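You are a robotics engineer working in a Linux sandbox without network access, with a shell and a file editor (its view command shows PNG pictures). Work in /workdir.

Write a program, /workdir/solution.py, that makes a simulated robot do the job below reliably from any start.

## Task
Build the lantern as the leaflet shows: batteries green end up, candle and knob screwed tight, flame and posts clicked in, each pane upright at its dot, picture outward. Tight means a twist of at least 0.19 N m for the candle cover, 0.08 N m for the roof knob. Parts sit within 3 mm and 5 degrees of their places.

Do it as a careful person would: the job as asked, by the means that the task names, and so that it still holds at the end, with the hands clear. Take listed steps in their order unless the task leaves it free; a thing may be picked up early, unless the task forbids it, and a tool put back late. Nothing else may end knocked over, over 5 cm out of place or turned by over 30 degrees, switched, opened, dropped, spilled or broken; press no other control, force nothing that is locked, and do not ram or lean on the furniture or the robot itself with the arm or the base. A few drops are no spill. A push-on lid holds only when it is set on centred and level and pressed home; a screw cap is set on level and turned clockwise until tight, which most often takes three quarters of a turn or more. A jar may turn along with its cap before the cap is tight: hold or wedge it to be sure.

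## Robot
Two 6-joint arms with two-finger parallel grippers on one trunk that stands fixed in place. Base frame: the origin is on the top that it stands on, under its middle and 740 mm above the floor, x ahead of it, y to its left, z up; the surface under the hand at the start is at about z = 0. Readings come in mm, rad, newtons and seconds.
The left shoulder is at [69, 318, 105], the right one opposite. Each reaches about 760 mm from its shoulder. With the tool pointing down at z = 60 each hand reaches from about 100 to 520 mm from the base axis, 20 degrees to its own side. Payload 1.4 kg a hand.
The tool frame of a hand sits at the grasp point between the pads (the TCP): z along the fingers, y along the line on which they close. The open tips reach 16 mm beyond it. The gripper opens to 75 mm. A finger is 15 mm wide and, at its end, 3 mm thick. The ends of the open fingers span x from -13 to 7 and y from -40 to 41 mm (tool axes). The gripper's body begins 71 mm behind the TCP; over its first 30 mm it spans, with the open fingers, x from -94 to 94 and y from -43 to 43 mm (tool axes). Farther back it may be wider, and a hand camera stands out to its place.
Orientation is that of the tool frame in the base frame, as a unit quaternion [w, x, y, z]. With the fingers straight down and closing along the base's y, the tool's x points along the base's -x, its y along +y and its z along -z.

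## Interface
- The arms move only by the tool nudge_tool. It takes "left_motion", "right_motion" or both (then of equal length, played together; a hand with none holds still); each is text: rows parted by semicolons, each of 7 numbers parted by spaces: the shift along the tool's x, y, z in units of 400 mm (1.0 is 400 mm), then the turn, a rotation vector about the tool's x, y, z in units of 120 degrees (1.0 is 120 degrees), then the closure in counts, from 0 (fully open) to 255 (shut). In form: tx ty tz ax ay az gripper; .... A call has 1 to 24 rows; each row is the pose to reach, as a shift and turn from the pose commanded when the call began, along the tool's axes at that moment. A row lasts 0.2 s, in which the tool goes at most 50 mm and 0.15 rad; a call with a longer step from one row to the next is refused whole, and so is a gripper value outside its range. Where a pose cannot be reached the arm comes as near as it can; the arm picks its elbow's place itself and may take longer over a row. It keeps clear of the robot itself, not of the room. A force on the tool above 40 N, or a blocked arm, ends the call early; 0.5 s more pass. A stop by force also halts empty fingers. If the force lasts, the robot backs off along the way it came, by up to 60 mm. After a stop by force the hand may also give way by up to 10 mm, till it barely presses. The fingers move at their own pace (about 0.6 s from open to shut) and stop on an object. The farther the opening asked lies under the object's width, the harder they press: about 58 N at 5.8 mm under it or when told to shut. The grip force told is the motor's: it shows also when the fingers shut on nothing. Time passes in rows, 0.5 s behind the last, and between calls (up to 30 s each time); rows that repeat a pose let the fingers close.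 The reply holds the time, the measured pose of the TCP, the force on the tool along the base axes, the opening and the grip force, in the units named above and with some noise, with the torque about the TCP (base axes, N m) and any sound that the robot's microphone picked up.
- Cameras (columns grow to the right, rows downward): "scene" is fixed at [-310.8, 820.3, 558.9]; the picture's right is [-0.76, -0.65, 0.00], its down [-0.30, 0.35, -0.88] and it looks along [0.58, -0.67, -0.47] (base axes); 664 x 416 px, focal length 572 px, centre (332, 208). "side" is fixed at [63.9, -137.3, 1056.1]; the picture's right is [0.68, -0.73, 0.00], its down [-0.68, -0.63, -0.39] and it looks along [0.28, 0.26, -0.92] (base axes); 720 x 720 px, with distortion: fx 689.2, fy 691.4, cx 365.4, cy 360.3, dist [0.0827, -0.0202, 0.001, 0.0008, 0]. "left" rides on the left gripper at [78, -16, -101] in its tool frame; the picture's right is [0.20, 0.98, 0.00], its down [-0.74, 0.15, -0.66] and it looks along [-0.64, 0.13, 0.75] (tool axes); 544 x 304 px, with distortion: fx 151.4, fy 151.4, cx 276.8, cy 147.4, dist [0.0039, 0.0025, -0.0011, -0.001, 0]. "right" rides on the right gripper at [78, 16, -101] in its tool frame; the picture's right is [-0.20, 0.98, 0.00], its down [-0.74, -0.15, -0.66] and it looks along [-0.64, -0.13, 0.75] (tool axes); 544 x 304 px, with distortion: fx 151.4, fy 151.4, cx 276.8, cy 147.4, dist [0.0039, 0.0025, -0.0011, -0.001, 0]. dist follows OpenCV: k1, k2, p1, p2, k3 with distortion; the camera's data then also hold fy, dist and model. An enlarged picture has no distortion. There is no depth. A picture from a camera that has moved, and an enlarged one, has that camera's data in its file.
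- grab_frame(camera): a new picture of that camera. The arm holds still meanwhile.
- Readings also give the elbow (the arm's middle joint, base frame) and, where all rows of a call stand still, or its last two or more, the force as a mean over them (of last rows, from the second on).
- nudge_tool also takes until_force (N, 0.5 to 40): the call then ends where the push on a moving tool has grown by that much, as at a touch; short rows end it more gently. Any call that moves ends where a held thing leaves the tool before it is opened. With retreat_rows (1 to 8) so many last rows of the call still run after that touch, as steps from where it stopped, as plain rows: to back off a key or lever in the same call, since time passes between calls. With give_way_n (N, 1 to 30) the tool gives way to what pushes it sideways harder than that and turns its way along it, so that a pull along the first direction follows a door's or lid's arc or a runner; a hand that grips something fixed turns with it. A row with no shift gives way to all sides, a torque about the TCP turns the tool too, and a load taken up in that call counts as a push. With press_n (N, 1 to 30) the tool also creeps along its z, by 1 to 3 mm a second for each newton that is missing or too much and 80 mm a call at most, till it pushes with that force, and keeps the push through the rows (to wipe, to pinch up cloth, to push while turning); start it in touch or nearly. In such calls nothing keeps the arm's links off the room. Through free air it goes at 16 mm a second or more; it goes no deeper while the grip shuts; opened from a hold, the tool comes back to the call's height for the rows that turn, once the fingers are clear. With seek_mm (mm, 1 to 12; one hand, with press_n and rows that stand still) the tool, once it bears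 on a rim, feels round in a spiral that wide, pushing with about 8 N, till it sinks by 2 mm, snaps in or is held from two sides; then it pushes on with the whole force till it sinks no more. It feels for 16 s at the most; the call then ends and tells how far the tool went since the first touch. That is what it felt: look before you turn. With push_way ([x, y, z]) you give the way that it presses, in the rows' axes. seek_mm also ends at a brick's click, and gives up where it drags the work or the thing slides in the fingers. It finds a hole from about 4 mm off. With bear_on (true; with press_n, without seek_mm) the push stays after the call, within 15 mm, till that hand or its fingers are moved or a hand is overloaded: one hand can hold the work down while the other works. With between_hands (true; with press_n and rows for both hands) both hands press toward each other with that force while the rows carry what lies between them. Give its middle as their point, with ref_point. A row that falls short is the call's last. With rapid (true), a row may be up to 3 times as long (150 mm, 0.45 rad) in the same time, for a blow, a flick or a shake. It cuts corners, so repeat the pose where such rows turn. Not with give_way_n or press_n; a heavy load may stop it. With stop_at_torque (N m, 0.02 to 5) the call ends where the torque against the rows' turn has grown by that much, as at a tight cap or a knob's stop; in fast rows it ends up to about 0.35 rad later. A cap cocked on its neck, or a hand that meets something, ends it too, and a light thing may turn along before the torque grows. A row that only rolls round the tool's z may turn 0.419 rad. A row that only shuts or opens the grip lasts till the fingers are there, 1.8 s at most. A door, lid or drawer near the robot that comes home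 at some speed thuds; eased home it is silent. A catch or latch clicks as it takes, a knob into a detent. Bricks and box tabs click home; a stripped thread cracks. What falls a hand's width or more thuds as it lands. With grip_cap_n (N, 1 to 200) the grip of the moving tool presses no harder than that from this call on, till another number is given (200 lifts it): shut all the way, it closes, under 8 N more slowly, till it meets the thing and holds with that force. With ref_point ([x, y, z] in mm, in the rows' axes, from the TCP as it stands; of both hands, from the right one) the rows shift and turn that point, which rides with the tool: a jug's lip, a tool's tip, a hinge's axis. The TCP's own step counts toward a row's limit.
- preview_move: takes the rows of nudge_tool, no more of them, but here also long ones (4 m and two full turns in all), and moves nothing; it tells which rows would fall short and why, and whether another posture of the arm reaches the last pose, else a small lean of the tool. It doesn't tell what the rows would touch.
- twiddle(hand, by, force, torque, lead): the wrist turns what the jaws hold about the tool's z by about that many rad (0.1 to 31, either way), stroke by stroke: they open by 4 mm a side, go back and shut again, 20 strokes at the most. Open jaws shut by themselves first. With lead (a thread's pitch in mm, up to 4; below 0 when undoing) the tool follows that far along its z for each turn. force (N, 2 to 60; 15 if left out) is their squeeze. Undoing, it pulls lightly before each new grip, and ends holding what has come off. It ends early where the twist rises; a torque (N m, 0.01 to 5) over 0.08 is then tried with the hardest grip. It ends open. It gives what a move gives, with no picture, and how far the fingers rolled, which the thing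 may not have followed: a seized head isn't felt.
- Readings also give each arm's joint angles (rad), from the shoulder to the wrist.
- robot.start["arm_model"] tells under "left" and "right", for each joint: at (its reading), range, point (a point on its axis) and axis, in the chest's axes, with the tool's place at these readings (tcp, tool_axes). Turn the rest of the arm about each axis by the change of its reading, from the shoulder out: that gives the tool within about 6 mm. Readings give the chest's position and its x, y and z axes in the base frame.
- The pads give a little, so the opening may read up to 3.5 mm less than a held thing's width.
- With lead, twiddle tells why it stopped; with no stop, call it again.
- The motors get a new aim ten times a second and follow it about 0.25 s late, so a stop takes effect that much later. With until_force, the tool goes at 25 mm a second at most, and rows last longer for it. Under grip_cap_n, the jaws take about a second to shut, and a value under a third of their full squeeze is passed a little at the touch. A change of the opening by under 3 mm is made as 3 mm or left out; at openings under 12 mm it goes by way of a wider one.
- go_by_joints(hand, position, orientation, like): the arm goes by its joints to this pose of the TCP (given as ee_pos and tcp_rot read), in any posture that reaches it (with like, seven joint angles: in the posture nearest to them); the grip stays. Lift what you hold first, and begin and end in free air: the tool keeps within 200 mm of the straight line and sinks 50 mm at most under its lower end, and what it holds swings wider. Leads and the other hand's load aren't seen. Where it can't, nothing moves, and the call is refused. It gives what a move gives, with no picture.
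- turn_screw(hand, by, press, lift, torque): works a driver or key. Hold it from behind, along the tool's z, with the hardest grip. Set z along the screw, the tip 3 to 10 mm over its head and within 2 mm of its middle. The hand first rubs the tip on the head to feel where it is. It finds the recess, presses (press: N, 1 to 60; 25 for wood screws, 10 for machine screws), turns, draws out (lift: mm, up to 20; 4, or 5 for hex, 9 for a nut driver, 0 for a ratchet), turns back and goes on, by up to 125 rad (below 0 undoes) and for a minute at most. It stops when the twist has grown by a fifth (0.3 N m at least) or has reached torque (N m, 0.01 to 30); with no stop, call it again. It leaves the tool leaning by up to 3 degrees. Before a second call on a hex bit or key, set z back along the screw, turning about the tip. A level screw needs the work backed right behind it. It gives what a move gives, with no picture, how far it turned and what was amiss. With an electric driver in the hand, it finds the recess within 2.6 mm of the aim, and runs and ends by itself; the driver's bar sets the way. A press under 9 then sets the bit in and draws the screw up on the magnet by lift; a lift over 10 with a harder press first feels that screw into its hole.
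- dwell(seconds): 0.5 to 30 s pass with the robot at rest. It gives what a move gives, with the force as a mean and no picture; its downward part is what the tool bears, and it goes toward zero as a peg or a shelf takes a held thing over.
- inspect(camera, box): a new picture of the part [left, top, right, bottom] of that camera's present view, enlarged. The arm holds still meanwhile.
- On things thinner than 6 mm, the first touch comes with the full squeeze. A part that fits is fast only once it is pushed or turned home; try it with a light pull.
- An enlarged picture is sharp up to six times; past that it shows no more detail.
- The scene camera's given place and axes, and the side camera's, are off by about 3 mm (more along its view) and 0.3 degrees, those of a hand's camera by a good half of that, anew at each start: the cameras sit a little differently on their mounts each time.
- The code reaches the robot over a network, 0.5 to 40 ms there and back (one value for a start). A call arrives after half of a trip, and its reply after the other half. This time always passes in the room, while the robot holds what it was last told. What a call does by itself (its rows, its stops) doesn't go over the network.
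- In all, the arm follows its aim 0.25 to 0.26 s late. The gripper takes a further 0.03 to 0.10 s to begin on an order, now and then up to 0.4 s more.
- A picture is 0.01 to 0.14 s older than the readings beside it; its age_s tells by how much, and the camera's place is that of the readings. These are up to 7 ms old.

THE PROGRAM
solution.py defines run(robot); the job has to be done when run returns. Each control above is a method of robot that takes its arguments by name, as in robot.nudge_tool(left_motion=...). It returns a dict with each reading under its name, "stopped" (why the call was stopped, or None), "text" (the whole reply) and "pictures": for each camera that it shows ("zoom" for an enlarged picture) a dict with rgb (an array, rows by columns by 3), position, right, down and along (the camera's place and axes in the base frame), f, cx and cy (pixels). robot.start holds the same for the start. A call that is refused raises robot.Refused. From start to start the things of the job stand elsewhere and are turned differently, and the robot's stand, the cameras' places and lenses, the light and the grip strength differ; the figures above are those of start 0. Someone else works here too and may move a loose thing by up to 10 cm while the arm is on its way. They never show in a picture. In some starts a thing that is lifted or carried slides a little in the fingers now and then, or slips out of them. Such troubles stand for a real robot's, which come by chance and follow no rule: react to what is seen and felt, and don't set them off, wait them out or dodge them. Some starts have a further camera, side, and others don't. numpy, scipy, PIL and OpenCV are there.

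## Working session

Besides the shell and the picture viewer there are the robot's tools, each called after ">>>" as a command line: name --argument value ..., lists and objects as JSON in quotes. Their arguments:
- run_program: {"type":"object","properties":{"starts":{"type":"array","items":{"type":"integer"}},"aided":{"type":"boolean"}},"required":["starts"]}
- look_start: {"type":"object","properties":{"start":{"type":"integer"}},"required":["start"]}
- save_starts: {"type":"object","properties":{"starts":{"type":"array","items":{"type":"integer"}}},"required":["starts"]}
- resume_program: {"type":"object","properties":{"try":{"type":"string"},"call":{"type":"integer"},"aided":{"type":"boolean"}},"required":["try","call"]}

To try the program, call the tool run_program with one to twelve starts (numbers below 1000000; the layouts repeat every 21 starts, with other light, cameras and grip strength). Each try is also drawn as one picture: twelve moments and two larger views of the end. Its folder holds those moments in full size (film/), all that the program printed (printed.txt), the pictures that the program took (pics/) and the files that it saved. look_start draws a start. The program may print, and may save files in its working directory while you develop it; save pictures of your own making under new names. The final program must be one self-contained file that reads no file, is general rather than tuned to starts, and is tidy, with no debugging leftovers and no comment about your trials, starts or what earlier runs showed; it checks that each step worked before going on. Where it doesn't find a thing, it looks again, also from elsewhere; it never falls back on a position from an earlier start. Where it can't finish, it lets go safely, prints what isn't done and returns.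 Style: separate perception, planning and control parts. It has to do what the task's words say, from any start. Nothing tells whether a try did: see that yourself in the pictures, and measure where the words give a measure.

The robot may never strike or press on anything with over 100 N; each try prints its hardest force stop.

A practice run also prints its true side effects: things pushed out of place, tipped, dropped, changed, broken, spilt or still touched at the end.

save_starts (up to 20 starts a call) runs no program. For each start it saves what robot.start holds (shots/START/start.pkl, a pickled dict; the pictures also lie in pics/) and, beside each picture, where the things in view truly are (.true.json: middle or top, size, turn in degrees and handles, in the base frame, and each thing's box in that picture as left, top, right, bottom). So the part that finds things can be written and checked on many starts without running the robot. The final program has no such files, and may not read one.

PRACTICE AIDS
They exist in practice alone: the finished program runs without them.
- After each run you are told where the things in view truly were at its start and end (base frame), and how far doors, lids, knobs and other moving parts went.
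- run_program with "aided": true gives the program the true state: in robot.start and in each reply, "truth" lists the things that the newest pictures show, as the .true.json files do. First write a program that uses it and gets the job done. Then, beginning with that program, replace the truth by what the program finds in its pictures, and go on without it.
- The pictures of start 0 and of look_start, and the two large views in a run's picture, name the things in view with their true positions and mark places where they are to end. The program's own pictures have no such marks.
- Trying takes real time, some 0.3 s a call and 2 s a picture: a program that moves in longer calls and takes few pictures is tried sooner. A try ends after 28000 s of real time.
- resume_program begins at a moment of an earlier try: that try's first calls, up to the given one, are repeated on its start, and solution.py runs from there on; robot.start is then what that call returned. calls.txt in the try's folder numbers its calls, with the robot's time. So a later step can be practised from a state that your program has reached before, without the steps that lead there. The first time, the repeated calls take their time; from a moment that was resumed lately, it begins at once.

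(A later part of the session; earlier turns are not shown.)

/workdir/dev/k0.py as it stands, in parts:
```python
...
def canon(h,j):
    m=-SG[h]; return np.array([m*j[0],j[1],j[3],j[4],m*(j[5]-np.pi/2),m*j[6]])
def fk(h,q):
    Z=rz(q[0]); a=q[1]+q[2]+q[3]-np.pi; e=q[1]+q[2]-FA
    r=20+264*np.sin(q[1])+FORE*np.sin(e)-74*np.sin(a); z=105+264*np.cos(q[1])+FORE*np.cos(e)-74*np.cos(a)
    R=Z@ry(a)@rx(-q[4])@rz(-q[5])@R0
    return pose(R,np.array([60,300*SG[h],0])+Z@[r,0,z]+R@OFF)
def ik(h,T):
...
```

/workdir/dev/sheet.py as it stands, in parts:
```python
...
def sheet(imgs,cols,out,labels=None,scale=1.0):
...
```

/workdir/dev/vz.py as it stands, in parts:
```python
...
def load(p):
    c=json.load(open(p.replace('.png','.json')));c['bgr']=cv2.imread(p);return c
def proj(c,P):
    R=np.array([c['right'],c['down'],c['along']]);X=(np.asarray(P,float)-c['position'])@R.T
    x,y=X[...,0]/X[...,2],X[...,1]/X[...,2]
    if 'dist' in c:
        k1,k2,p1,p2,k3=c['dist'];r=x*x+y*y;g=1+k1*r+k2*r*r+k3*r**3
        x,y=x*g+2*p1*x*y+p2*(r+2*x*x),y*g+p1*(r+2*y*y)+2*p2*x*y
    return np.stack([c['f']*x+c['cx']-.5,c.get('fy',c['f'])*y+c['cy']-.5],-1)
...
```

```bash
cd /workdir; mkdir -p src; cat > src/a_geometry.py <<'E'
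"""Builds the lantern kit with a two-armed robot.

Parts of this file: geometry, models of the parts and of the robot, perception,
planning, control, and the job itself.  Lengths are in mm and angles in rad;
a pose is a 4 x 4 matrix.
"""
import itertools
import math

import cv2
import numpy as np
from scipy.optimize import minimize
from scipy.spatial import ConvexHull
from scipy.spatial.transform import Rotation

# ============================================================================
# Geometry
# ============================================================================

DEG = math.pi / 180
UP = np.array([0.0, 0.0, 1.0])


def vec(*values):
    return np.array(values, float)


def unit(v):
    v = np.asarray(v, float)
    return v / (np.linalg.norm(v, axis=-1, keepdims=True) + 1e-12)


def norm(v):
    return float(np.linalg.norm(v))


def wrap(angle, period=2 * math.pi):
    return (angle + period / 2) % period - period / 2


def pose(rotation=None, position=None):
    T = np.eye(4)
    if rotation is not None:
        T[:3, :3] = rotation
    if position is not None:
        T[:3, 3] = position
    return T


def shift(x=0.0, y=0.0, z=0.0):
    return pose(None, (x, y, z))


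def turn_x(a):
    c, s = math.cos(a), math.sin(a)
    return np.array([[1, 0, 0, 0], [0, c, -s, 0], [0, s, c, 0], [0, 0, 0, 1.0]])


def turn_y(a):
    c, s = math.cos(a), math.sin(a)
    return np.array([[c, 0, s, 0], [0, 1, 0, 0], [-s, 0, c, 0], [0, 0, 0, 1.0]])


def turn_z(a):
    c, s = math.cos(a), math.sin(a)
    return np.array([[c, -s, 0, 0], [s, c, 0, 0], [0, 0, 1, 0], [0, 0, 0, 1.0]])


def inverse(T):
    return pose(T[:3, :3].T, -T[:3, :3].T @ T[:3, 3])


def apply(T, points):
    return np.asarray(points, float) @ T[:3, :3].T + T[:3, 3]


def rotation_of(rotvec):
    return cv2.Rodrigues(np.ascontiguousarray(rotvec, float))[0]


def rotvec_of(R):
    return Rotation.from_matrix(R[:3, :3]).as_rotvec()


def nudge_of(twist):
    """The pose for a shift and a rotation vector, given as six numbers."""
    return pose(rotation_of(twist[3:6]), twist[:3])


def twist_of(T):
    return np.concatenate([T[:3, 3], rotvec_of(T)])


def yaw_of(T):
    return math.atan2(T[1, 0], T[0, 0])


def tilt_of(T):
    return math.acos(np.clip(T[2, 2], -1, 1))


def standing(x, y, z=0.0, yaw=0.0):
    return shift(x, y, z) @ turn_z(yaw)


def along(axis, position=(0, 0, 0), hint=(1.0, 0.0, 0.0)):
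    """A pose whose z is this axis and whose x is near the hint."""
    z = unit(axis)
    y = np.cross(z, hint)
    if norm(y) < 1e-3:
        y = np.cross(z, np.roll(hint, 1) + 0.1)
    y = unit(y)
    return pose(np.column_stack([np.cross(y, z), y, z]), position)


def blend(A, B, share):
    """The pose this share of the way from A to B."""
    R = A[:3, :3] @ rotation_of(share * rotvec_of(A[:3, :3].T @ B[:3, :3]))
    return pose(R, A[:3, 3] + share * (B[:3, 3] - A[:3, 3]))


def gap_between(A, B):
    """Distance and angle between two poses."""
    return norm(A[:3, 3] - B[:3, 3]), norm(rotvec_of(A[:3, :3].T @ B[:3, :3]))

E
cat > src/b_shape.py <<'E'

# ============================================================================
# Models: shapes
# ============================================================================

# Log brightness, log red/green and log blue/green against the table top, and their spreads.
MATERIALS = {
    "any": ((0.0, 0.0, 0.0), (99.0, 99.0, 99.0)),
    "brown": ((-0.45, 0.28, -0.23), (0.70, 0.14, 0.17)),
    "hollow": ((-1.50, 0.20, -0.15), (0.70, 0.25, 0.25)),
    "black": ((-0.90, -0.01, 0.02), (0.70, 0.10, 0.12)),
    "white": ((0.65, 0.00, 0.00), (0.45, 0.10, 0.12)),
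    "wax": ((0.35, 0.00, -0.13), (0.55, 0.08, 0.11)),
    "wood": ((0.15, 0.10, -0.30), (0.55, 0.09, 0.14)),
    "slate": ((-0.65, -0.11, -0.05), (0.60, 0.08, 0.10)),
    "lime": ((-0.15, -0.50, -0.60), (0.70, 0.22, 0.28)),
    "green": ((-0.30, -0.65, -0.42), (0.70, 0.30, 0.22)),
    "blue": ((-0.15, -0.30, 0.58), (0.70, 0.25, 0.27)),
    "pink": ((0.20, 0.48, 0.22), (0.70, 0.22, 0.16)),
    "yellow": ((0.05, 0.17, -1.00), (0.70, 0.15, 0.42)),
    "orange": ((0.10, 0.40, -0.95), (0.70, 0.18, 0.42)),
    "red": ((-0.45, 1.05, 0.10), (0.70, 0.42, 0.25)),
    "brass": ((-0.35, 0.25, -0.80), (0.85, 0.18, 0.40)),
}
MATERIAL_INDEX = {name: k for k, name in enumerate(MATERIALS)}
MATERIAL_MEAN = np.array([m for m, _ in MATERIALS.values()], np.float32)
MATERIAL_SPREAD = np.array([s for _, s in MATERIALS.values()], np.float32)


class Solid:
    """A convex body, as its corners and its bounding planes."""

    def __init__(self, corners):
        hull = ConvexHull(corners)
        self.corners = np.asarray(corners, float)[hull.vertices]
        self.planes = np.unique(hull.equations.round(6), axis=0)
        self.centre = (self.corners.min(0) + self.corners.max(0)) / 2
        self.radius = np.linalg.norm(self.corners - self.centre, axis=1).max()

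    def hides(self, eye, points, skin):
        """Which points lie behind this body, grown by skin, as seen from the eye."""
        start = self.planes[:, :3] @ eye + self.planes[:, 3] - skin
        slope = (points - eye) @ self.planes[:, :3].T
        with np.errstate(divide="ignore", invalid="ignore"):
            reach = -start / slope
        enter = np.where(slope < 0, reach, 0.0).max(1)
        leave = np.where(slope >= 0, reach, 1.0).min(1)
        return np.maximum(enter, 0.0) < np.minimum(leave, 1.0)

    def distance(self, points):
        """A lower bound of the points' distance from the body; negative inside."""
        return (points @ self.planes[:, :3].T + self.planes[:, 3]).max(-1)


def box_corners(x, y, z):
    return np.array(list(itertools.product(x, y, z)), float)


def ring(radius, z, centre=(0, 0), count=16):
    a = np.arange(count) * 2 * math.pi / count
    return np.column_stack([centre[0] + radius * np.cos(a), centre[1] + radius * np.sin(a), np.full(count, z)])


class Shape:
    """What a thing looks like: samples of its edges, round flanks, and convex bodies.

    An edge sample is a row of: point, tangent, and for each of its two faces the
    normal and the way that leads into that face; then the two materials.
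    """

    def __init__(self):
        self.samples = np.zeros((0, 20))
        self.flanks = []
        self.solids = []

    def body(self, corners):
        self.solids.append(Solid(corners))
        return self

    def add(self, points, tangent, normals, ways, materials):
        columns = [points, tangent, normals[0], ways[0], normals[1], ways[1]]
        rows = [np.broadcast_to(c, np.shape(points)) for c in columns]
        ids = np.broadcast_to([MATERIAL_INDEX[m] for m in materials], (len(points), 2))
        self.samples = np.vstack([self.samples, np.hstack(rows + [ids])])

    def sweep(self, outline, outward, profile, materials, skip=()):
        """Edges of a profile of (offset, z), listed with the body on its left, run round an outline."""
        tangent = np.cross(UP, outward)
        steps = unit(np.diff(np.array(profile, float), axis=0))
        for k in range(1, len(profile) - 1):
            if k in skip:
                continue
            ways = [sign * (outward * step[0] + UP * step[1]) for sign, step in ((-1, steps[k - 1]), (1, steps[k]))]
            normals = [outward * step[1] - UP * step[0] for step in steps[k - 1:k + 1]]
            points = outline + outward * profile[k][0] + UP * profile[k][1]
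            self.add(points, tangent, normals, ways, materials[k - 1:k + 1])
        return self

    def lathe(self, profile, materials, centre=(0, 0), count=24, skip=(), flanks=()):
        """A round form; the profile's offsets are radii."""
        outward = ring(1.0, 0.0, count=count)
        for k in flanks:
            self.flanks.append((vec(*centre, 0), profile[k], profile[k + 1], MATERIAL_INDEX[materials[k]]))
        return self.sweep(vec(*centre, 0), outward, profile, materials, skip)

    def oblong(self, half, profile, materials, centre=(0, 0), count=(8, 8), inset=0.0, skip=()):
        """A rectangular form; the profile's offsets add to the half sizes."""
        for axis, sign in itertools.product((0, 1), (-1, 1)):
            n = count[1 - axis]
            outline, outward = np.zeros((n, 3)), np.zeros((n, 3))
            outline[:, axis], outward[:, axis] = sign * half[axis], sign
            outline[:, 1 - axis] = (half[1 - axis] - inset) * ((np.arange(n) + 0.5) * 2 / max(n, 1) - 1)
            self.sweep(outline + vec(*centre, 0), outward, profile, materials, skip)
        return self

    def uprights(self, half, heights, material, centre=(0, 0), count=8):
        """The four upright edges of a block."""
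        for sx, sy in itertools.product((-1, 1), (-1, 1)):
            points = np.tile(vec(centre[0] + sx * half[0], centre[1] + sy * half[1], 0), (count, 1))
            points[:, 2] = heights[0] + (heights[1] - heights[0]) * (np.arange(count) + 0.5) / count
            self.add(points, UP, (vec(sx, 0, 0), vec(0, sy, 0)), (vec(0, -sy, 0), vec(-sx, 0, 0)), (material,) * 2)
        return self

    def edges(self, eye):
        """The edges that face the eye: points, tangents, ways into the inner face, both materials."""
        S = self.samples
        sight = unit(eye - S[:, 0:3])
        first, second = (sight * S[:, 6:9]).sum(1) > 0.03, (sight * S[:, 12:15]).sum(1) > 0.03
        keep = (first != second) | (first & (S[:, 18] != S[:, 19]))
        way = np.where(first[:, None], S[:, 9:12], S[:, 15:18])
        inner = np.where(first, S[:, 18], S[:, 19])
        outer = np.where(first & second, S[:, 19], 0)
        rows = [np.column_stack([S[:, 0:6], way, inner, outer])[keep]]
        for centre, (r0, z0), (r1, z1), material in self.flanks:
            e = eye - centre
            cosine = (r0 + (r1 - r0) / (z1 - z0) * (e[2] - z0)) / (math.hypot(e[0], e[1]) + 1e-9)
            if abs(cosine) < 0.98:
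                count = int(np.clip(abs(z1 - z0) / 2.5, 2, 14))
                share = ((np.arange(count) + 0.5) / count)[:, None]
                for sign in (-1, 1):
                    a = math.atan2(e[1], e[0]) + sign * math.acos(cosine)
                    out = vec(math.cos(a), math.sin(a), 0)
                    step = out * (r1 - r0) + UP * (z1 - z0)
                    rest = np.concatenate([unit(step), -out, [material, 0]])
                    rows.append(np.hstack([centre + out * r0 + UP * z0 + share * step, np.tile(rest, (count, 1))]))
        return np.vstack(rows)

E
cat > src/d_fit.py <<'E'

# ============================================================================
# Perception: pictures, and fitting models to their edges
# ============================================================================

class View:
    """One picture, with its lens and the colour that the table top has in it."""

    def __init__(self, camera, picture, grey=None):
        self.camera = camera
        self.rgb = np.asarray(picture["rgb"]).astype(np.float32)
        self.height, self.width = self.rgb.shape[:2]
        axes = np.column_stack([picture["right"], picture["down"], picture["along"]]).astype(float)
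        self.told = pose(Rotation.from_matrix(axes).as_matrix(), picture["position"])
        self.focal = vec(picture["f"], picture.get("fy", picture["f"]))
        self.centre = vec(picture["cx"] - 0.5, picture["cy"] - 0.5)
        self.dist = np.array(picture["dist"], float) if picture.get("dist") is not None else np.zeros(5)
        self.grey = np.log(np.median(self.rgb.reshape(-1, 3), axis=0) + 8) if grey is None else grey

    def project(self, points):
        """Pixels of points in the camera's frame; points out of sight land far outside."""
        z = np.maximum(points[..., 2], 1e-6)
        x, y = points[..., 0] / z, points[..., 1] / z
        r2 = np.minimum(x * x + y * y, 6.0)
        k1, k2, p1, p2, k3 = self.dist
        wide = (x * x + y * y > 1.3 * ((self.width / self.focal[0]) ** 2 + (self.height / self.focal[1]) ** 2) / 4)
        gain = 1 + r2 * (k1 + r2 * (k2 + r2 * k3))
        u = np.where(wide, x, x * gain + 2 * p1 * x * y + p2 * (r2 + 2 * x * x))
        v = np.where(wide, y, y * gain + p1 * (r2 + 2 * y * y) + 2 * p2 * x * y)
        pixels = np.stack([u, v], -1) * self.focal + self.centre
        return np.where(points[..., 2:3] > 5, np.clip(pixels, -1e4, 1e4), -1e4)

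    def rays(self, pixels):
        """Directions in the camera's frame that belong to pixels."""
        K = np.array([[self.focal[0], 0, self.centre[0]], [0, self.focal[1], self.centre[1]], [0, 0, 1]])
        flat = cv2.undistortPoints(np.array(pixels, float).reshape(-1, 1, 2), K, self.dist).reshape(-1, 2)
        return unit(np.column_stack([flat, np.ones(len(flat))]))

    def inside(self, pixels, margin=1):
        u, v = pixels[..., 0], pixels[..., 1]
        return (u >= margin) & (v >= margin) & (u <= self.width - 1 - margin) & (v <= self.height - 1 - margin)

    def tones(self, rgb):
        """Brightness and hue against the table top, as the materials are listed."""
        L = np.log(np.maximum(rgb, 0) + 8) - self.grey.astype(np.float32)
        return np.stack([L.mean(-1), L[..., 0] - L[..., 1], L[..., 2] - L[..., 1]], -1)


def likeness(tones, material):
    """How well tones suit a material (an index, or an array of them), from 0 to 1."""
    d2 = (((tones - MATERIAL_MEAN[material]) / MATERIAL_SPREAD[material]) ** 2).sum(-1)
    return (1 + d2 / 6) ** -3


def sample(image, pixels):
    """The image's values at an array of pixels."""
    flat = np.asarray(pixels, np.float32).reshape(-1, 2)
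    size = len(flat)
    padded = np.zeros((-(-max(size, 1) // 512) * 512, 2), np.float32)
    padded[:size] = flat
    values = cv2.remap(image, padded.reshape(-1, 512, 2), None, cv2.INTER_LINEAR, borderMode=cv2.BORDER_REPLICATE)
    return values.reshape((-1,) + image.shape[2:])[:size].reshape(np.shape(pixels)[:-1] + image.shape[2:])


def hidden(points, bodies):
    """Which points, in the camera's frame, lie behind one of the bodies (pose, solids, skin)."""
    covered = np.zeros(len(points), bool)
    rays = unit(points)
    for T, solids, skin in bodies:
        back = inverse(T)
        for solid in solids:
            centre = T[:3, :3] @ solid.centre + T[:3, 3]
            near = ~covered & (centre @ centre - np.maximum(rays @ centre, 0) ** 2 < (solid.radius + 2 * abs(skin)) ** 2)
            if near.any():
                covered[near] = solid.hides(back[:3, 3], apply(back, points[near]), skin)
    return covered


class Trace:
    """The edges of one shape that one picture should show, and the edges found beside them."""

    CHOICES = 4

    def __init__(self, view, shape, T, bodies):
        self.view, self.T = view, T
        rows = shape.edges(inverse(T)[:3, 3])
        points = apply(T, rows[:, 0:3])
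        pixels = view.project(points)
        run = view.project(points + 0.1 * rows[:, 3:6] @ T[:3, :3].T) - pixels
        inward = view.project(points + 0.1 * rows[:, 6:9] @ T[:3, :3].T) - pixels
        normal = unit(run) @ np.array([[0, 1.0], [-1, 0]])
        normal *= -np.sign((normal * inward).sum(1))[:, None]
        keep = view.inside(pixels, 3) & (np.linalg.norm(run, axis=1) * points[:, 2] > 0.012 * view.focal[0])
        keep[keep] = ~hidden(points[keep], [(T, shape.solids, -0.35)] + bodies)
        self.local, self.pixels, self.normal = rows[keep, 0:3], pixels[keep], normal[keep]
        self.inner, self.outer = rows[keep, 9].astype(int), rows[keep, 10].astype(int)
        self.count = int(keep.sum())
        self.scale = view.focal[0] / np.maximum(points[keep, 2], 1.0)

    def moved(self, T):
        """How far each edge moves across itself, in pixels, if the shape has this pose."""
        return ((self.view.project(apply(T, self.local)) - self.pixels) * self.normal).sum(1)

    def search(self, reach):
        """Finds the likeliest edges within this many pixels across each sample."""
        view = self.view
        step = max(1.0, reach / 28)
        half = int(reach / step) + 4
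        offsets = np.arange(-half, half + 1) * step
        line = self.pixels[:, None] + offsets[None, :, None] * self.normal[:, None]
        side = (self.normal @ np.array([[0, 1.0], [-1, 0]]))[:, None] * 1.2 * step
        image = view.rgb if step < 1.5 else cv2.GaussianBlur(view.rgb, (0, 0), 0.45 * step)
        rgb = (sample(image, line) + sample(image, line + side) + sample(image, line - side)) / 3
        slope = np.linalg.norm(rgb[:, 2:] - rgb[:, :-2], axis=-1)
        before = view.tones((rgb[:, 1:-5] + rgb[:, 0:-6]) / 2)
        after = view.tones((rgb[:, 5:-1] + rgb[:, 6:]) / 2)
        low, mid, high = slope[:, 1:-3], slope[:, 2:-2], slope[:, 3:-1]
        contrast = np.linalg.norm((before - after) * vec(1.0, 1.8, 1.5), axis=-1)
        inner, outer = self.inner[:, None], self.outer[:, None]
        suits = likeness(before, inner) * (0.25 + 0.75 * likeness(after, outer))
        suits *= 1 - 0.6 * likeness(after, inner) / (likeness(after, inner) + likeness(before, inner) + 1e-6)
        merit = (mid >= low) * (mid > high) * suits * contrast ** 2 / (contrast ** 2 + 0.03) * mid / (mid + 6)
        merit *= view.inside(line[:, 3:-3], 1)
        best = np.argsort(-merit, axis=1)[:, :self.CHOICES]
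        low, mid, high = (np.take_along_axis(a, best, 1) for a in (low, mid, high))
        fraction = np.clip(0.5 * (low - high) / np.minimum(low - 2 * mid + high, -1e-6), -0.5, 0.5)
        self.found = offsets[3:-3][best] + fraction * step
        self.merit = np.take_along_axis(merit, best, 1)
        self.step = step


class Fit:
    """Fits standardised unknowns, which start at zero with unit spread, to the edges in pictures.

    places(x) gives, for each sight (view, shape), the shape's pose in the camera's frame;
    bodies(x) gives, for each sight, what may hide it.
    """

    STRAY = 0.06

    def __init__(self, sights, places, bodies, size):
        self.sights, self.places, self.bodies = sights, places, bodies
        self.x, self.cov = np.zeros(size), np.eye(size)
        rng = np.random.default_rng(1)
        for stage in range(5):
            if not self._trace():
                break
            spread = np.sqrt(((self.J @ self.cov) * self.J).sum(1))
            reach = float(np.clip(2.8 * np.percentile(spread, 85), 5, 110))
            self._search(reach)
            last = reach <= 5
            starts = np.zeros((1, size))
            if not last:
                draws = rng.standard_normal((60 if stage else 160, size)) @ np.linalg.cholesky(self.cov).T
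                starts = np.vstack([starts, draws * rng.uniform(0.4, 1.5, (len(draws), 1))])
            self._settle(starts, max(reach / 7, 1.2), max(reach / 30, 0.7), last)
            if last and stage:
                break
        self._judge()

    def _trace(self):
        places, bodies = self.places(self.x), self.bodies(self.x)
        self.traces = [Trace(view, shape, T, hide) for (view, shape), T, hide in zip(self.sights, places, bodies)]
        self.live = [k for k, t in enumerate(self.traces) if t.count >= 3]
        if not self.live:
            return False
        columns = []
        for axis in np.eye(len(self.x)):
            moved = self.places(self.x + 1e-3 * axis)
            columns.append(np.concatenate([self.traces[k].moved(moved[k]) for k in self.live]) * 1e3)
        self.J = np.column_stack(columns)
        return True

    def _search(self, reach):
        traces = [self.traces[k] for k in self.live]
        for trace in traces:
            trace.search(reach)
        self.found = np.vstack([t.found for t in traces])
        self.merit = np.vstack([t.merit for t in traces])
        self.noise = np.concatenate([np.hypot(1.2 * t.step, 0.45 * t.scale) for t in traces])

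    def _shares(self, moves, width):
        miss = self.found[None] - moves[:, :, None]
        weight = self.merit * np.exp(-0.5 * np.minimum((miss / width) ** 2, 60))
        total = weight.sum(-1) + self.STRAY
        return weight / total[..., None], total

    def _settle(self, steps, wide, narrow, last):
        J, eye = self.J, np.eye(len(self.x))
        for k, width in enumerate(np.geomspace(wide, narrow, 8)):
            shares, total = self._shares(steps @ J.T, width)
            if k in (2, 5, 7):
                merit = np.log(total).sum(1) * 0.25 - 0.5 * ((steps + self.x) ** 2).sum(1)
                keep = np.argsort(-merit)[:{2: 30, 5: 6, 7: 1}[k]]
                steps, shares = steps[keep], shares[keep]
            trust = 1 / np.maximum(self.noise, 1.5 * width) ** 2
            weights = shares.sum(-1) * trust
            H = (J.T[None] * weights[:, None, :]) @ J + eye
            pull = ((shares * self.found).sum(-1) * trust) @ J - self.x
            steps = np.linalg.solve(H, pull[..., None])[..., 0]
        self.x = self.x + steps[0]
        self.info = H[0]
        self.cov = np.linalg.inv(H[0] if last else (H[0] - eye) / 3 + eye)
        self.moves = J @ steps[0]

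    def _judge(self):
        """For each sight: how many samples it has, and the share of them that met an edge."""
        self.counts = [t.count for t in self.traces]
        self.support = [0.0] * len(self.traces)
        at = 0
        for k in self.live:
            t = self.traces[k]
            miss = np.abs(t.found - self.moves[at:at + t.count, None])
            t.met = ((miss < np.maximum(1.2, 0.4 * t.scale)[:, None]) & (t.merit > self.STRAY)).any(1)
            self.support[k] = float(t.met.mean())
            at += t.count

E
cat > src/c_parts.py <<'E'

BASE_TOP, HOLDER_TOP = 22.0, 38.0
POST_PITCH, CELL_PITCH, DOT_REACH = 48.0, 17.0, 61.0
SIDES = {"green": (0, -1), "blue": (1, 0), "pink": (0, 1), "yellow": (-1, 0)}
CORNERS = ((1, -1), (1, 1), (-1, 1), (-1, -1))


def base_shape():
    s = Shape().body(box_corners((-69, 69), (-69, 69), (0, BASE_TOP))).body(ring(26, BASE_TOP).tolist() + ring(26, HOLDER_TOP).tolist())
    s.oblong((70, 70), [(-9, 0.5), (0, 0.5), (0, BASE_TOP - 0.4), (-9, BASE_TOP - 0.4)], ["brown"] * 3, count=(14, 14), inset=9)
    for colour, (x, y) in SIDES.items():
        s.lathe([(9, BASE_TOP), (5, BASE_TOP), (0, BASE_TOP)], ["brown", colour], (x * DOT_REACH, y * DOT_REACH), 14)
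    for x, y in CORNERS:
        s.oblong((5.2, 5.2), [(3, BASE_TOP), (1, BASE_TOP), (0, BASE_TOP - 1), (0, 10)], ["brown", "brown", "hollow"], (x * POST_PITCH, y * POST_PITCH), (3, 3), 0.5)
    s.lathe([(30, BASE_TOP), (26, BASE_TOP), (26, HOLDER_TOP), (20, HOLDER_TOP)], ["brown", "black", "black"], count=36, flanks=[1])
    for x in (-1, 0, 1):
        s.lathe([(9, HOLDER_TOP), (8.2, HOLDER_TOP), (7.4, HOLDER_TOP - 0.8), (7.4, 25)], ["black", "black", "hollow"], (x * CELL_PITCH, 0), 12)
    return s
E
cat > dev/build.sh <<'E'
#!/bin/bash
cd /workdir; cat src/*.py > dev/lib.py
E
chmod +x dev/build.sh; dev/build.sh
cat > dev/draw.py <<'E'
import cv2,numpy as np
def draw(fit,scale=1.5,gamma=0.75):
    ims={}
    for t in fit.traces:
        v=t.view
        if id(v) not in ims:
            im=(255*(np.clip(v.rgb[:,:,::-1],0,255)/255)**gamma).astype(np.uint8);ims[id(v)]=cv2.resize(im,None,fx=scale,fy=scale,interpolation=cv2.INTER_CUBIC)
        im=ims[id(v)];met=getattr(t,'met',np.zeros(t.count,bool))
        for p,m in zip(t.pixels,met):
            cv2.circle(im,tuple(((p+.5)*scale*8-4).astype(int)),10,(0,255,0) if m else (0,0,255),-1,cv2.LINE_AA,3)
    return list(ims.values())
E
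cat > dev/cal1.py <<'E'
import sys,pickle,time; sys.path.insert(0,'/workdir/dev')
from lib import *
import k0
from draw import draw; from sheet import sheet
L=pickle.load(open(sys.argv[1],'rb'));B=standing(198,24,0,-100*DEG);S=base_shape();out=[];ims=[]
for l in L:
    vf=View(l['h'],l['p']);
    g=np.array([[x,y,0.] for x in range(60,500,10) for y in range(-450,300,10)]);px=vf.project(apply(inverse(vf.told),g));px=px[vf.inside(px)&(px[:,1]<130)]
    grey=np.log(np.median(sample(vf.rgb,px),0)+8)
    v=View(l['h'],l['z'],grey);sg=vec(8,8,8,.05,.05,.05);t=time.time()
    f=Fit([(v,S)],lambda x:[inverse(v.told@nudge_of(x*sg))@B],lambda x:[[]],6)
    C=v.told@nudge_of(f.x*sg);q=k0.canon(l['h'],l['r'][l['h']+'_joint angles'])
    print(l['h'][0],np.round(f.x[:3]*8,1),np.round(f.x[3:]*.05/DEG,1),f.counts,np.round(f.support,2),np.round(np.sqrt(np.diag(f.cov))[:3]*8,1),round(time.time()-t,2)) if len(out)%5==0 else 0
    out.append((l['h'],q,v.told,C,f.cov*np.outer(sg,sg),f.support[0],l['r']));ims+=draw(f,1.2)
print(np.round([o[5] for o in out],2))
pickle.dump(out,open('/workdir/dev/cal1.pkl','wb'));sheet(ims[::7],3,'/workdir/view/a.png')
E
python3 dev/cal1.py runs/006_start19/log.pkl
```

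```text
l [ 0.4  5.7 -2. ] [ 1.3 -0.7  1.7] [169] [0.8] [1.5 1.5 1. ] 0.02
l [ 9.6 -2.9 -1.5] [ 1.8 -1.8  1.3] [169] [0.91] [1.5 1.6 0.5] 0.02
l [ 9.1 -4.3 -0.4] [ 1.8 -3.2  0.9] [164] [0.93] [1.8 1.8 0.7] 0.02
l [ 5.9 -8.  -2.2] [ 0.8 -4.5  2.7] [174] [0.79] [1.6 1.4 0.7] 0.03
l [ 5.6 -7.   1.8] [-0.1 -3.8  0.8] [164] [0.91] [1.7 1.9 0.7] 0.02
l [ -3.7 -10.2   0.4] [-0.8 -3.7  0.6] [147] [0.85] [1.2 1.1 0.6] 0.02
l [ 6.6 -9.3 -2. ] [ 0.7 -4.7  3.1] [177] [0.76] [1.5 1.3 0.7] 0.03
l [ 9.4 -3.9  1.9] [ 2.3 -2.3  3.5] [160] [0.91] [1.5 1.7 0.8] 0.03
r [2.3 3.3 2.3] [ 0.6 -4.7  3. ] [163] [0.84] [2.2 2.1 1. ] 0.03
r [ 2.3 -3.  -2.5] [ 1.9 -3.4  2.5] [156] [0.81] [0.9 1.  0.7] 0.03
r [18.4 -3.2 -2. ] [ 0.8 -1.6  5.2] [130] [0.75] [1.8 1.5 0.8] 0.03
r [16.1 -0.6  4.7] [ 0.5 -0.5  4.6] [164] [0.87] [2.8 2.5 1.1] 0.03
r [16.2 -1.5 -3.7] [ 0.9 -0.9  3.7] [173] [0.82] [1.6 1.8 0.9] 0.03
r [ 7.7 -6.3 -1.1] [ 2.1 -1.6  3.6] [163] [0.83] [1.5 1.9 1. ] 0.03
r [20.2 -2.8  2. ] [ 1.4 -1.8  4.8] [132] [0.95] [1.7 1.8 1.1] 0.03
r [8.7 5.  7.9] [-0.5 -5.4  2.7] [157] [0.85] [2.1 1.9 1.2] 0.03
[0.8  0.83 0.81 0.82 0.88 0.91 0.85 0.86 0.83 0.92 0.93 0.89 0.89 0.87 0.78 0.79 0.88 0.79 0.87 0.96 0.91 0.83 0.93 0.81 0.81 0.85 0.79 0.82 0.82 0.77 0.76 0.83 0.98 0.96 0.87 0.91 0.93 0.9  0.88
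 0.82 0.84 0.83 0.85 0.81 0.83 0.81 0.83 0.83 0.84 0.79 0.75 0.74 0.69 0.76 0.85 0.87 0.87 0.86 0.79 0.83 0.82 0.8  0.84 0.82 0.88 0.83 0.82 0.85 0.87 0.78 0.95 0.82 0.88 0.82 0.75 0.85 0.94 0.87
 0.92]
```

View /workdir/view/a.png

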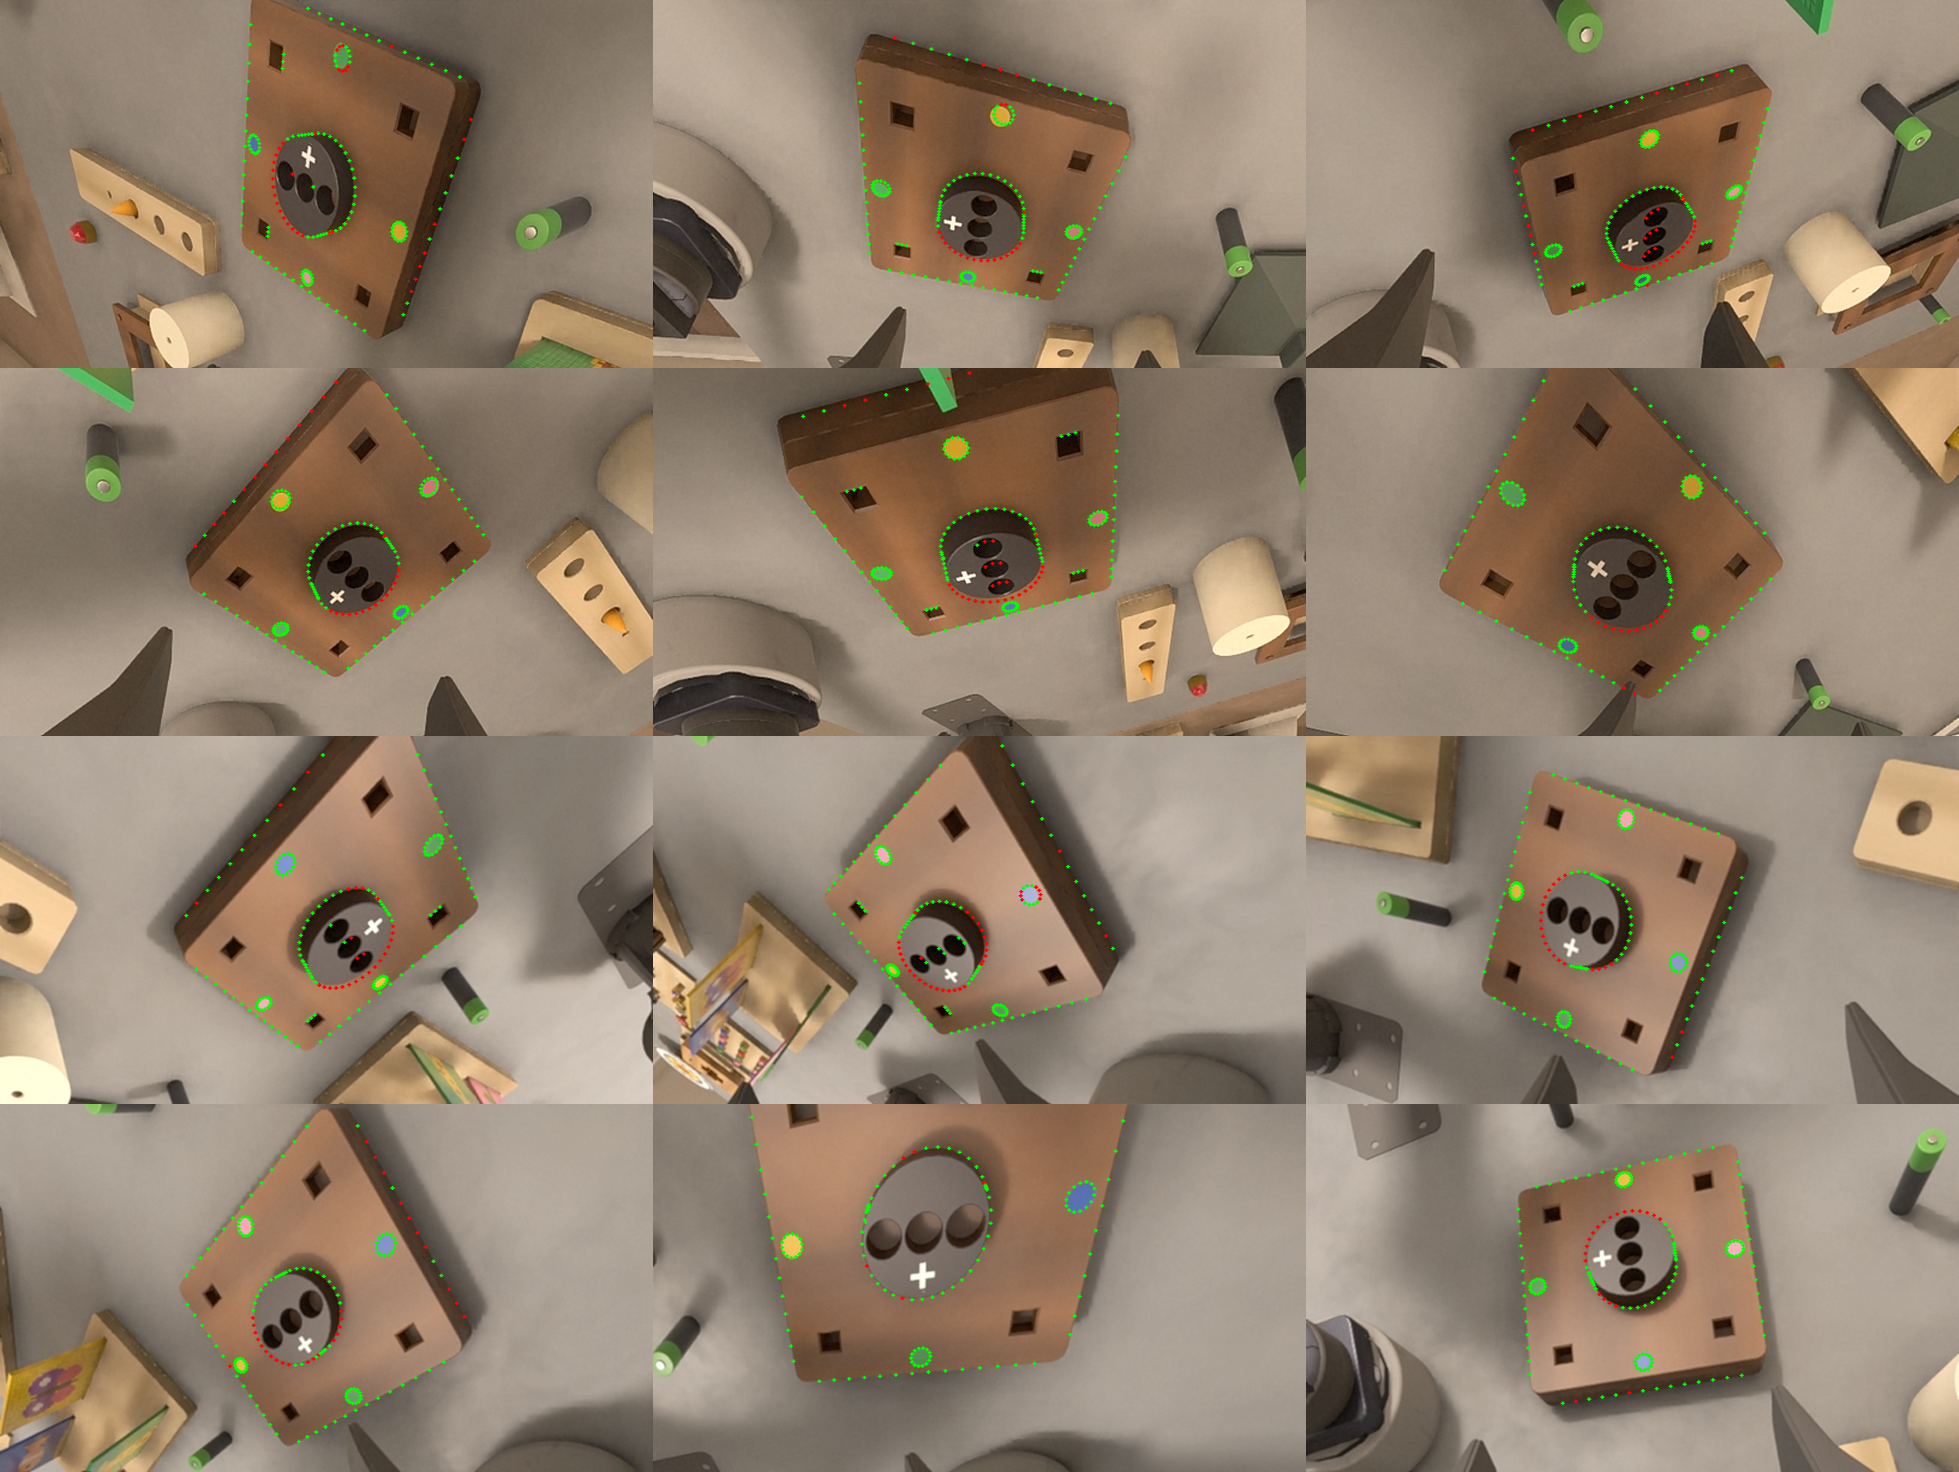

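```bash
cd /workdir; cat > dev/refine.py <<'E'
import numpy as np
from lib import *
from scipy.spatial import cKDTree
def refine(make,par,groups,iters=3,free=None,psig=1.0,verbose=True):
    """groups: list of functions shape->Fit (sights using that shape get refined)."""
    par=dict(par);names=[n for n in par if free is None or n in free];p0=np.array([par[n] for n in names])
    for it in range(iters):
        S=make(**par);Sp=[make(**{**par,n:par[n]+1e-3}) for n in names]
        H=np.eye(len(names))/psig**2;b=(p0-np.array([par[n] for n in names]))/psig**2;fits=[];res=[]
        for g in groups:
            f=g(S);fits.append(f)
            if not f.live or max(f.support)<.4: continue
            Js=[]
            for k in f.live:
                t=f.traces[k];J=np.zeros((t.count,len(names)))
                if f.sights[k][1] is S:
                    eye=inverse(t.T)[:3,3]
                    for j,s in enumerate(Sp):
                        P=s.edges(eye)[:,:3];d,i=cKDTree(P).query(t.local)
                        J[:,j]=np.where(d<.02,((t.view.project(apply(t.T,P[i]))-t.pixels)*t.normal).sum(1)*1e3,0)
                Js.append(J)
            Js=np.vstack(Js);miss=f.found-f.moves[:,None]
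            w=f.merit*np.exp(-.5*(miss/np.maximum(1.2,f.noise[:,None]*1.3))**2);w=w/(w.sum(1,keepdims=True)+.04)
            W=w.sum(1);r=(w*miss).sum(1)/(W+1e-9);res+=list(r[W>.5]);W=W/f.noise**2
            A=f.J.T@(W[:,None]*f.J)+np.eye(len(f.x));B=f.J.T@(W[:,None]*Js);ba=f.J.T@(W*r)-f.x
            H+=Js.T@(W[:,None]*Js)-B.T@np.linalg.solve(A,B);b+=Js.T@(W*r)-B.T@np.linalg.solve(A,ba)
        d=np.linalg.solve(H,b)
        for n,v in zip(names,d): par[n]+=v
        if verbose and it in(0,iters-1): print('rms %.2f sup %.2f'%(np.sqrt(np.mean(np.square(res))),np.mean([np.average(f.support,weights=np.array(f.counts)+1e-6) for f in fits])),' '.join('%s=%.2f(%.2f)'%(n,par[n],s) for n,s in zip(names,np.sqrt(np.diag(np.linalg.inv(H))))))
    return par,fits
E
cat > dev/cal2.py <<'E'
import sys,pickle,time; sys.path.insert(0,'/workdir/dev')
from lib import *
import k0
from draw import draw; from sheet import sheet; from refine import refine
def make(half,top,edge,foot,dot,dr,dz,pp,mouth,ch,hole,hr,hz,hr2,cp,cm,cc,cr):
    s = Shape().body(box_corners((-68, 68), (-68, 68), (0, top-1.5))).body(ring(hr, top).tolist() + ring(hr, hz-1.2).tolist())
    s.oblong((half,half), [(-9, foot), (0, foot), (0, edge), (-9, edge)], ["brown"] * 3, count=(14, 14), inset=9)
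    for colour, (x, y) in SIDES.items():
        s.lathe([(9, dz), (dr, dz), (0, dz)], ["brown", colour], (x * dot, y * dot), 14)
    for x, y in CORNERS:
        s.oblong((5,5), [(3, top), (mouth-5, top), (hole-5, top - ch), (hole-5, 10)], ["brown", "brown", "hollow"], (x * pp, y * pp), (3, 3), 0.5)
    s.lathe([(30, top), (hr, top), (hr, hz), (20, hz)], ["brown", "black", "black"], count=36, flanks=[1])
    for x in (-1, 0, 1):
        s.lathe([(9, hz), (cm, hz), (cr, hz - cc), (cr, 25)], ["black", "black", "hollow"], (x * cp, 0), 12)
    return s
par=dict(half=70,top=22,edge=21.6,foot=.5,dot=61,dr=5,dz=22,pp=48,mouth=6.2,ch=1,hole=5.2,hr=26,hz=37,hr2=26,cp=17,cm=8.2,cc=.8,cr=7.4)
L=pickle.load(open('/workdir/runs/006_start19/log.pkl','rb'));B=standing(198,24,0,-100*DEG);groups=[];V=[];sg=vec(10,10,10,.06,.06,.06)
for l in L:
    vf=View(l['h'],l['p'])
    g=np.array([[x,y,0.] for x in range(60,500,10) for y in range(-450,300,10)]);px=vf.project(apply(inverse(vf.told),g));px=px[vf.inside(px)&(px[:,1]<130)]
    v=View(l['h'],l['z'],np.log(np.median(sample(vf.rgb,px),0)+8));V.append(v)
    groups.append(lambda S,v=v:Fit([(v,S)],lambda x:[inverse(v.told@nudge_of(x*sg))@B],lambda x:[[]],6))
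par,fits=refine(make,par,groups,5,free=[n for n in par if n not in('top','pp','hr2')])
out=[(l['h'],k0.canon(l['h'],l['r'][l['h']+'_joint angles']),v.told,v.told@nudge_of(f.x*sg),f.cov*np.outer(sg,sg),f.support[0],l['r']) for l,v,f in zip(L,V,fits)]
pickle.dump(out,open('/workdir/dev/cal1.pkl','wb'));sheet([draw(fits[k],1.7)[0] for k in(7,21,49,70)],2,'/workdir/view/a.png')
E
python3 dev/cal2.py
cat > dev/cal3.py <<'E'
import sys,pickle; sys.path.insert(0,'/workdir/dev')
from lib import *
import k0
from scipy.optimize import least_squares
np.set_printoptions(precision=2,suppress=True,linewidth=200)
D=pickle.load(open('/workdir/dev/cal1.pkl','rb'))
def qfrom(h,r,told):
    return k0.canon(h,r[h+'_joint angles'])
def grav(h,q):
    # potential of point masses, gradient = gravity torque (Nm)
    def U(q):
        e=q[1]+q[2]-k0.FA;T=k0.fk(h,q)
        ze=264*np.cos(q[1]);zw=ze+k0.FORE*np.cos(e)
        return np.array([ze*1.5,zw*1.0,(T@[-40,0,-100,1])[2]*1.0])*9.81e-3
    return np.array([(U(q+1e-4*a)-U(q-1e-4*a))/2e-4 for a in np.eye(6)])
for h in('left','right'):
    d=[o for o in D if o[0]==h and o[5]>.7]
    Q=np.array([o[1] for o in d]);M0=[inverse(k0.fk(h,o[1]))@o[2] for o in d];M=pose(Rotation.from_matrix([m[:3,:3] for m in M0]).mean().as_matrix(),np.mean([m[:3,3] for m in M0],0))
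    Q=np.array([k0.ik(h,o[2]@inverse(M)) for o in d]);G=np.array([grav(h,q) for q in Q]);g=G.sum(2)
    dirn=np.sign(np.diff(Q,axis=0,prepend=Q[:1]))
    feats={'off':lambda i:np.eye(6),'gain':lambda i:np.diag(Q[i]-Q.mean(0)),'grav':lambda i:np.diag(g[i])*.3,'dir':lambda i:np.diag(dirn[i]),'sg':lambda i:np.diag(np.tanh(g[i]/.05)),'h2':lambda i:np.c_[np.diag(np.sin(2*Q[i])),np.diag(np.cos(2*Q[i]))],'h1':lambda i:np.c_[np.diag(np.sin(Q[i])),np.diag(np.cos(Q[i]))]}
    for use in (['off'],['off','grav'],['off','gain'],['off','dir'],['off','sg'],['off','grav','dir'],['off','grav','dir','sg'],['off','grav','dir','gain'],['off','grav','dir','h1']):
        F=[np.hstack([feats[u](i) for u in use]) for i in range(len(d))];n=F[0].shape[1]
        def err(x):
            return np.array([twist_of(inverse(o[3])@nudge_of(x[n+6:]*[1,1,0,0,0,.01])@k0.fk(h,Q[i]+F[i]@x[:n]*.01)@M@nudge_of(x[n:n+6]*[2,2,2,.004,.004,.004])) for i,o in enumerate(d)])
        Ws=[np.linalg.cholesky(np.linalg.inv(o[4]*.1+np.diag([.1,.1,.1,1e-6,1e-6,1e-6]))).T for o in d]
        s=least_squares(lambda x:np.r_[np.concatenate([W@e for W,e in zip(Ws,err(x))]),x[:n]*.2,x[n:]],np.zeros(n+12),loss='soft_l1')
        e=err(s.x);print(h,use,'cost %.0f'%s.cost,e.std(0)[:3],e.std(0)[3:]/DEG,(s.x[:n]*10).round().astype(int).reshape(-1,6).tolist(),s.x[n:n+3]*2)
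E
python3 dev/cal3.py
```

```text
rms 0.59 sup 0.89 half=69.82(0.04) edge=21.81(0.10) foot=-0.69(0.11) dot=61.01(0.03) dr=5.01(0.02) dz=22.27(0.08) mouth=5.90(0.13) ch=0.83(0.08) hole=5.46(0.02) hr=25.74(0.02) hz=35.77(0.10) cp=16.66(0.04) cm=7.23(0.12) cc=-0.04(0.07) cr=7.45(0.02)
rms 0.35 sup 0.96 half=69.74(0.04) edge=21.94(0.09) foot=-1.74(0.10) dot=60.97(0.03) dr=5.00(0.02) dz=22.36(0.06) mouth=5.81(0.04) ch=0.97(0.08) hole=5.61(0.03) hr=25.62(0.02) hz=35.83(0.07) cp=16.60(0.03) cm=7.46(0.02) cc=-0.02(0.10) cr=7.49(0.05)
left ['off'] cost 444 [1.27 1.54 0.87] [0.45 0.31 0.21] [[26, 15, 9, 24, 15, 64]] [-2.47 -0.86 -0.43]
left ['off', 'grav'] cost 398 [0.99 1.21 0.93] [0.4  0.26 0.18] [[26, 6, 14, 16, 14, 62], [0, -4, -1, -26, 12, 480]] [-2.06 -0.03 -0.86]
left ['off', 'gain'] cost 410 [1.06 1.28 0.92] [0.4  0.31 0.17] [[28, 6, 17, 22, 14, 65], [3, 10, -1, -7, 3, 0]] [-2.3   0.06 -1.02]
left ['off', 'dir'] cost 383 [1.04 1.51 0.82] [0.45 0.26 0.19] [[28, 14, 9, 24, 16, 67], [-3, 1, 0, 0, 0, 0]] [-2.72 -0.98 -0.29]
left ['off', 'sg'] cost 418 [1.15 1.45 0.92] [0.41 0.29 0.2 ] [[27, 9, 7, 20, 15, 63], [0, -2, -7, -1, -1, 7]] [-2.55 -0.04 -0.56]
left ['off', 'grav', 'dir'] cost 353 [0.96 1.24 0.8 ] [0.41 0.23 0.17] [[27, 8, 3, 18, 15, 65], [0, -3, -6, -21, 9, 336], [-3, 0, 0, 0, 0, -1]] [-2.3  -0.58 -0.58]
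left ['off', 'grav', 'dir', 'sg'] cost 328 [1.   1.07 0.81] [0.35 0.23 0.17] [[26, 6, 1, 19, 14, 63], [0, -4, -7, -26, 62, 7], [-3, 1, 0, 0, 0, -1], [0, 0, -1, 0, -5, 8]] [-2.03 -0.5  -0.11]
left ['off', 'grav', 'dir', 'gain'] cost 340 [1.02 1.13 0.8 ] [0.38 0.24 0.16] [[27, 9, -6, 19, 13, 65], [0, 5, -12, -36, 94, 93], [-3, 0, 0, 0, 0, -1], [3, 22, -1, 6, -15, 0]] [-2.07 -0.97 -0.41]
left ['off', 'grav', 'dir', 'h1'] cost 302 [0.98 1.06 0.81] [0.33 0.23 0.13] [[23, -31, 25, 39, 35, 60], [0, -17, 5, -43, 20, 231], [-3, 0, 0, 0, -1, -1], [-3, -41, 2, -20, -4, 4], [6, 14, 4, -13, -23, 2]] [-2.12 -0.37 -0.65]
right ['off'] cost 341 [1.07 0.9  0.9 ] [0.26 0.27 0.21] [[-13, 7, 10, 21, 1, 66]] [1.46 0.78 4.25]
right ['off', 'grav'] cost 277 [0.96 0.89 0.78] [0.24 0.21 0.17] [[-14, 2, 0, 19, 1, 67], [0, -3, -6, -34, -6, 22]] [1.06 0.4  4.66]
right ['off', 'gain'] cost 304 [1.06 0.97 0.94] [0.24 0.22 0.18] [[-15, 4, 13, 22, 1, 66], [-1, -2, -8, -13, 0, 0]] [1.29 0.92 4.3 ]
right ['off', 'dir'] cost 286 [1.1  0.92 0.85] [0.27 0.25 0.14] [[-13, 9, 8, 23, 2, 66], [-3, 0, 0, -1, -2, -1]] [1.34 0.46 4.32]
right ['off', 'sg'] cost 298 [0.94 0.89 0.92] [0.23 0.22 0.21] [[-15, 4, 6, 18, 1, 67], [0, -2, -6, -6, -1, 0]] [1.32 0.87 4.13]
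right ['off', 'grav', 'dir'] cost 239 [0.95 0.88 0.77] [0.24 0.19 0.13] [[-13, 3, -6, 19, 2, 67], [0, -3, -9, -31, -4, 54], [-2, -1, 0, 0, -2, -1]] [1.02 0.32 4.57]
right ['off', 'grav', 'dir', 'sg'] cost 212 [0.9  0.85 0.82] [0.22 0.18 0.14] [[-13, 3, -3, 18, 2, 68], [0, -2, -9, -21, 28, -3], [-2, 0, 0, 0, -2, -1], [0, -1, 3, -3, -4, 2]] [1.03 0.37 4.56]
right ['off', 'grav', 'dir', 'gain'] cost 230 [0.94 0.83 0.75] [0.24 0.19 0.13] [[-14, 1, -10, 16, 1, 68], [0, -3, -14, -40, -45, 4], [-3, 0, 0, 0, -2, -1], [1, -1, -1, 6, 7, 1]] [0.88 0.78 4.19]
right ['off', 'grav', 'dir', 'h1'] cost 198 [0.68 0.77 0.66] [0.2  0.18 0.13] [[-22, -42, 29, -7, -9, 70], [0, -19, 0, -45, 37, -16], [-3, 0, 0, 0, -1, -2], [10, -48, -18, 22, -9, 1], [5, 19, 5, 5, 14, 1]] [0.75 0.71 3.86]
```

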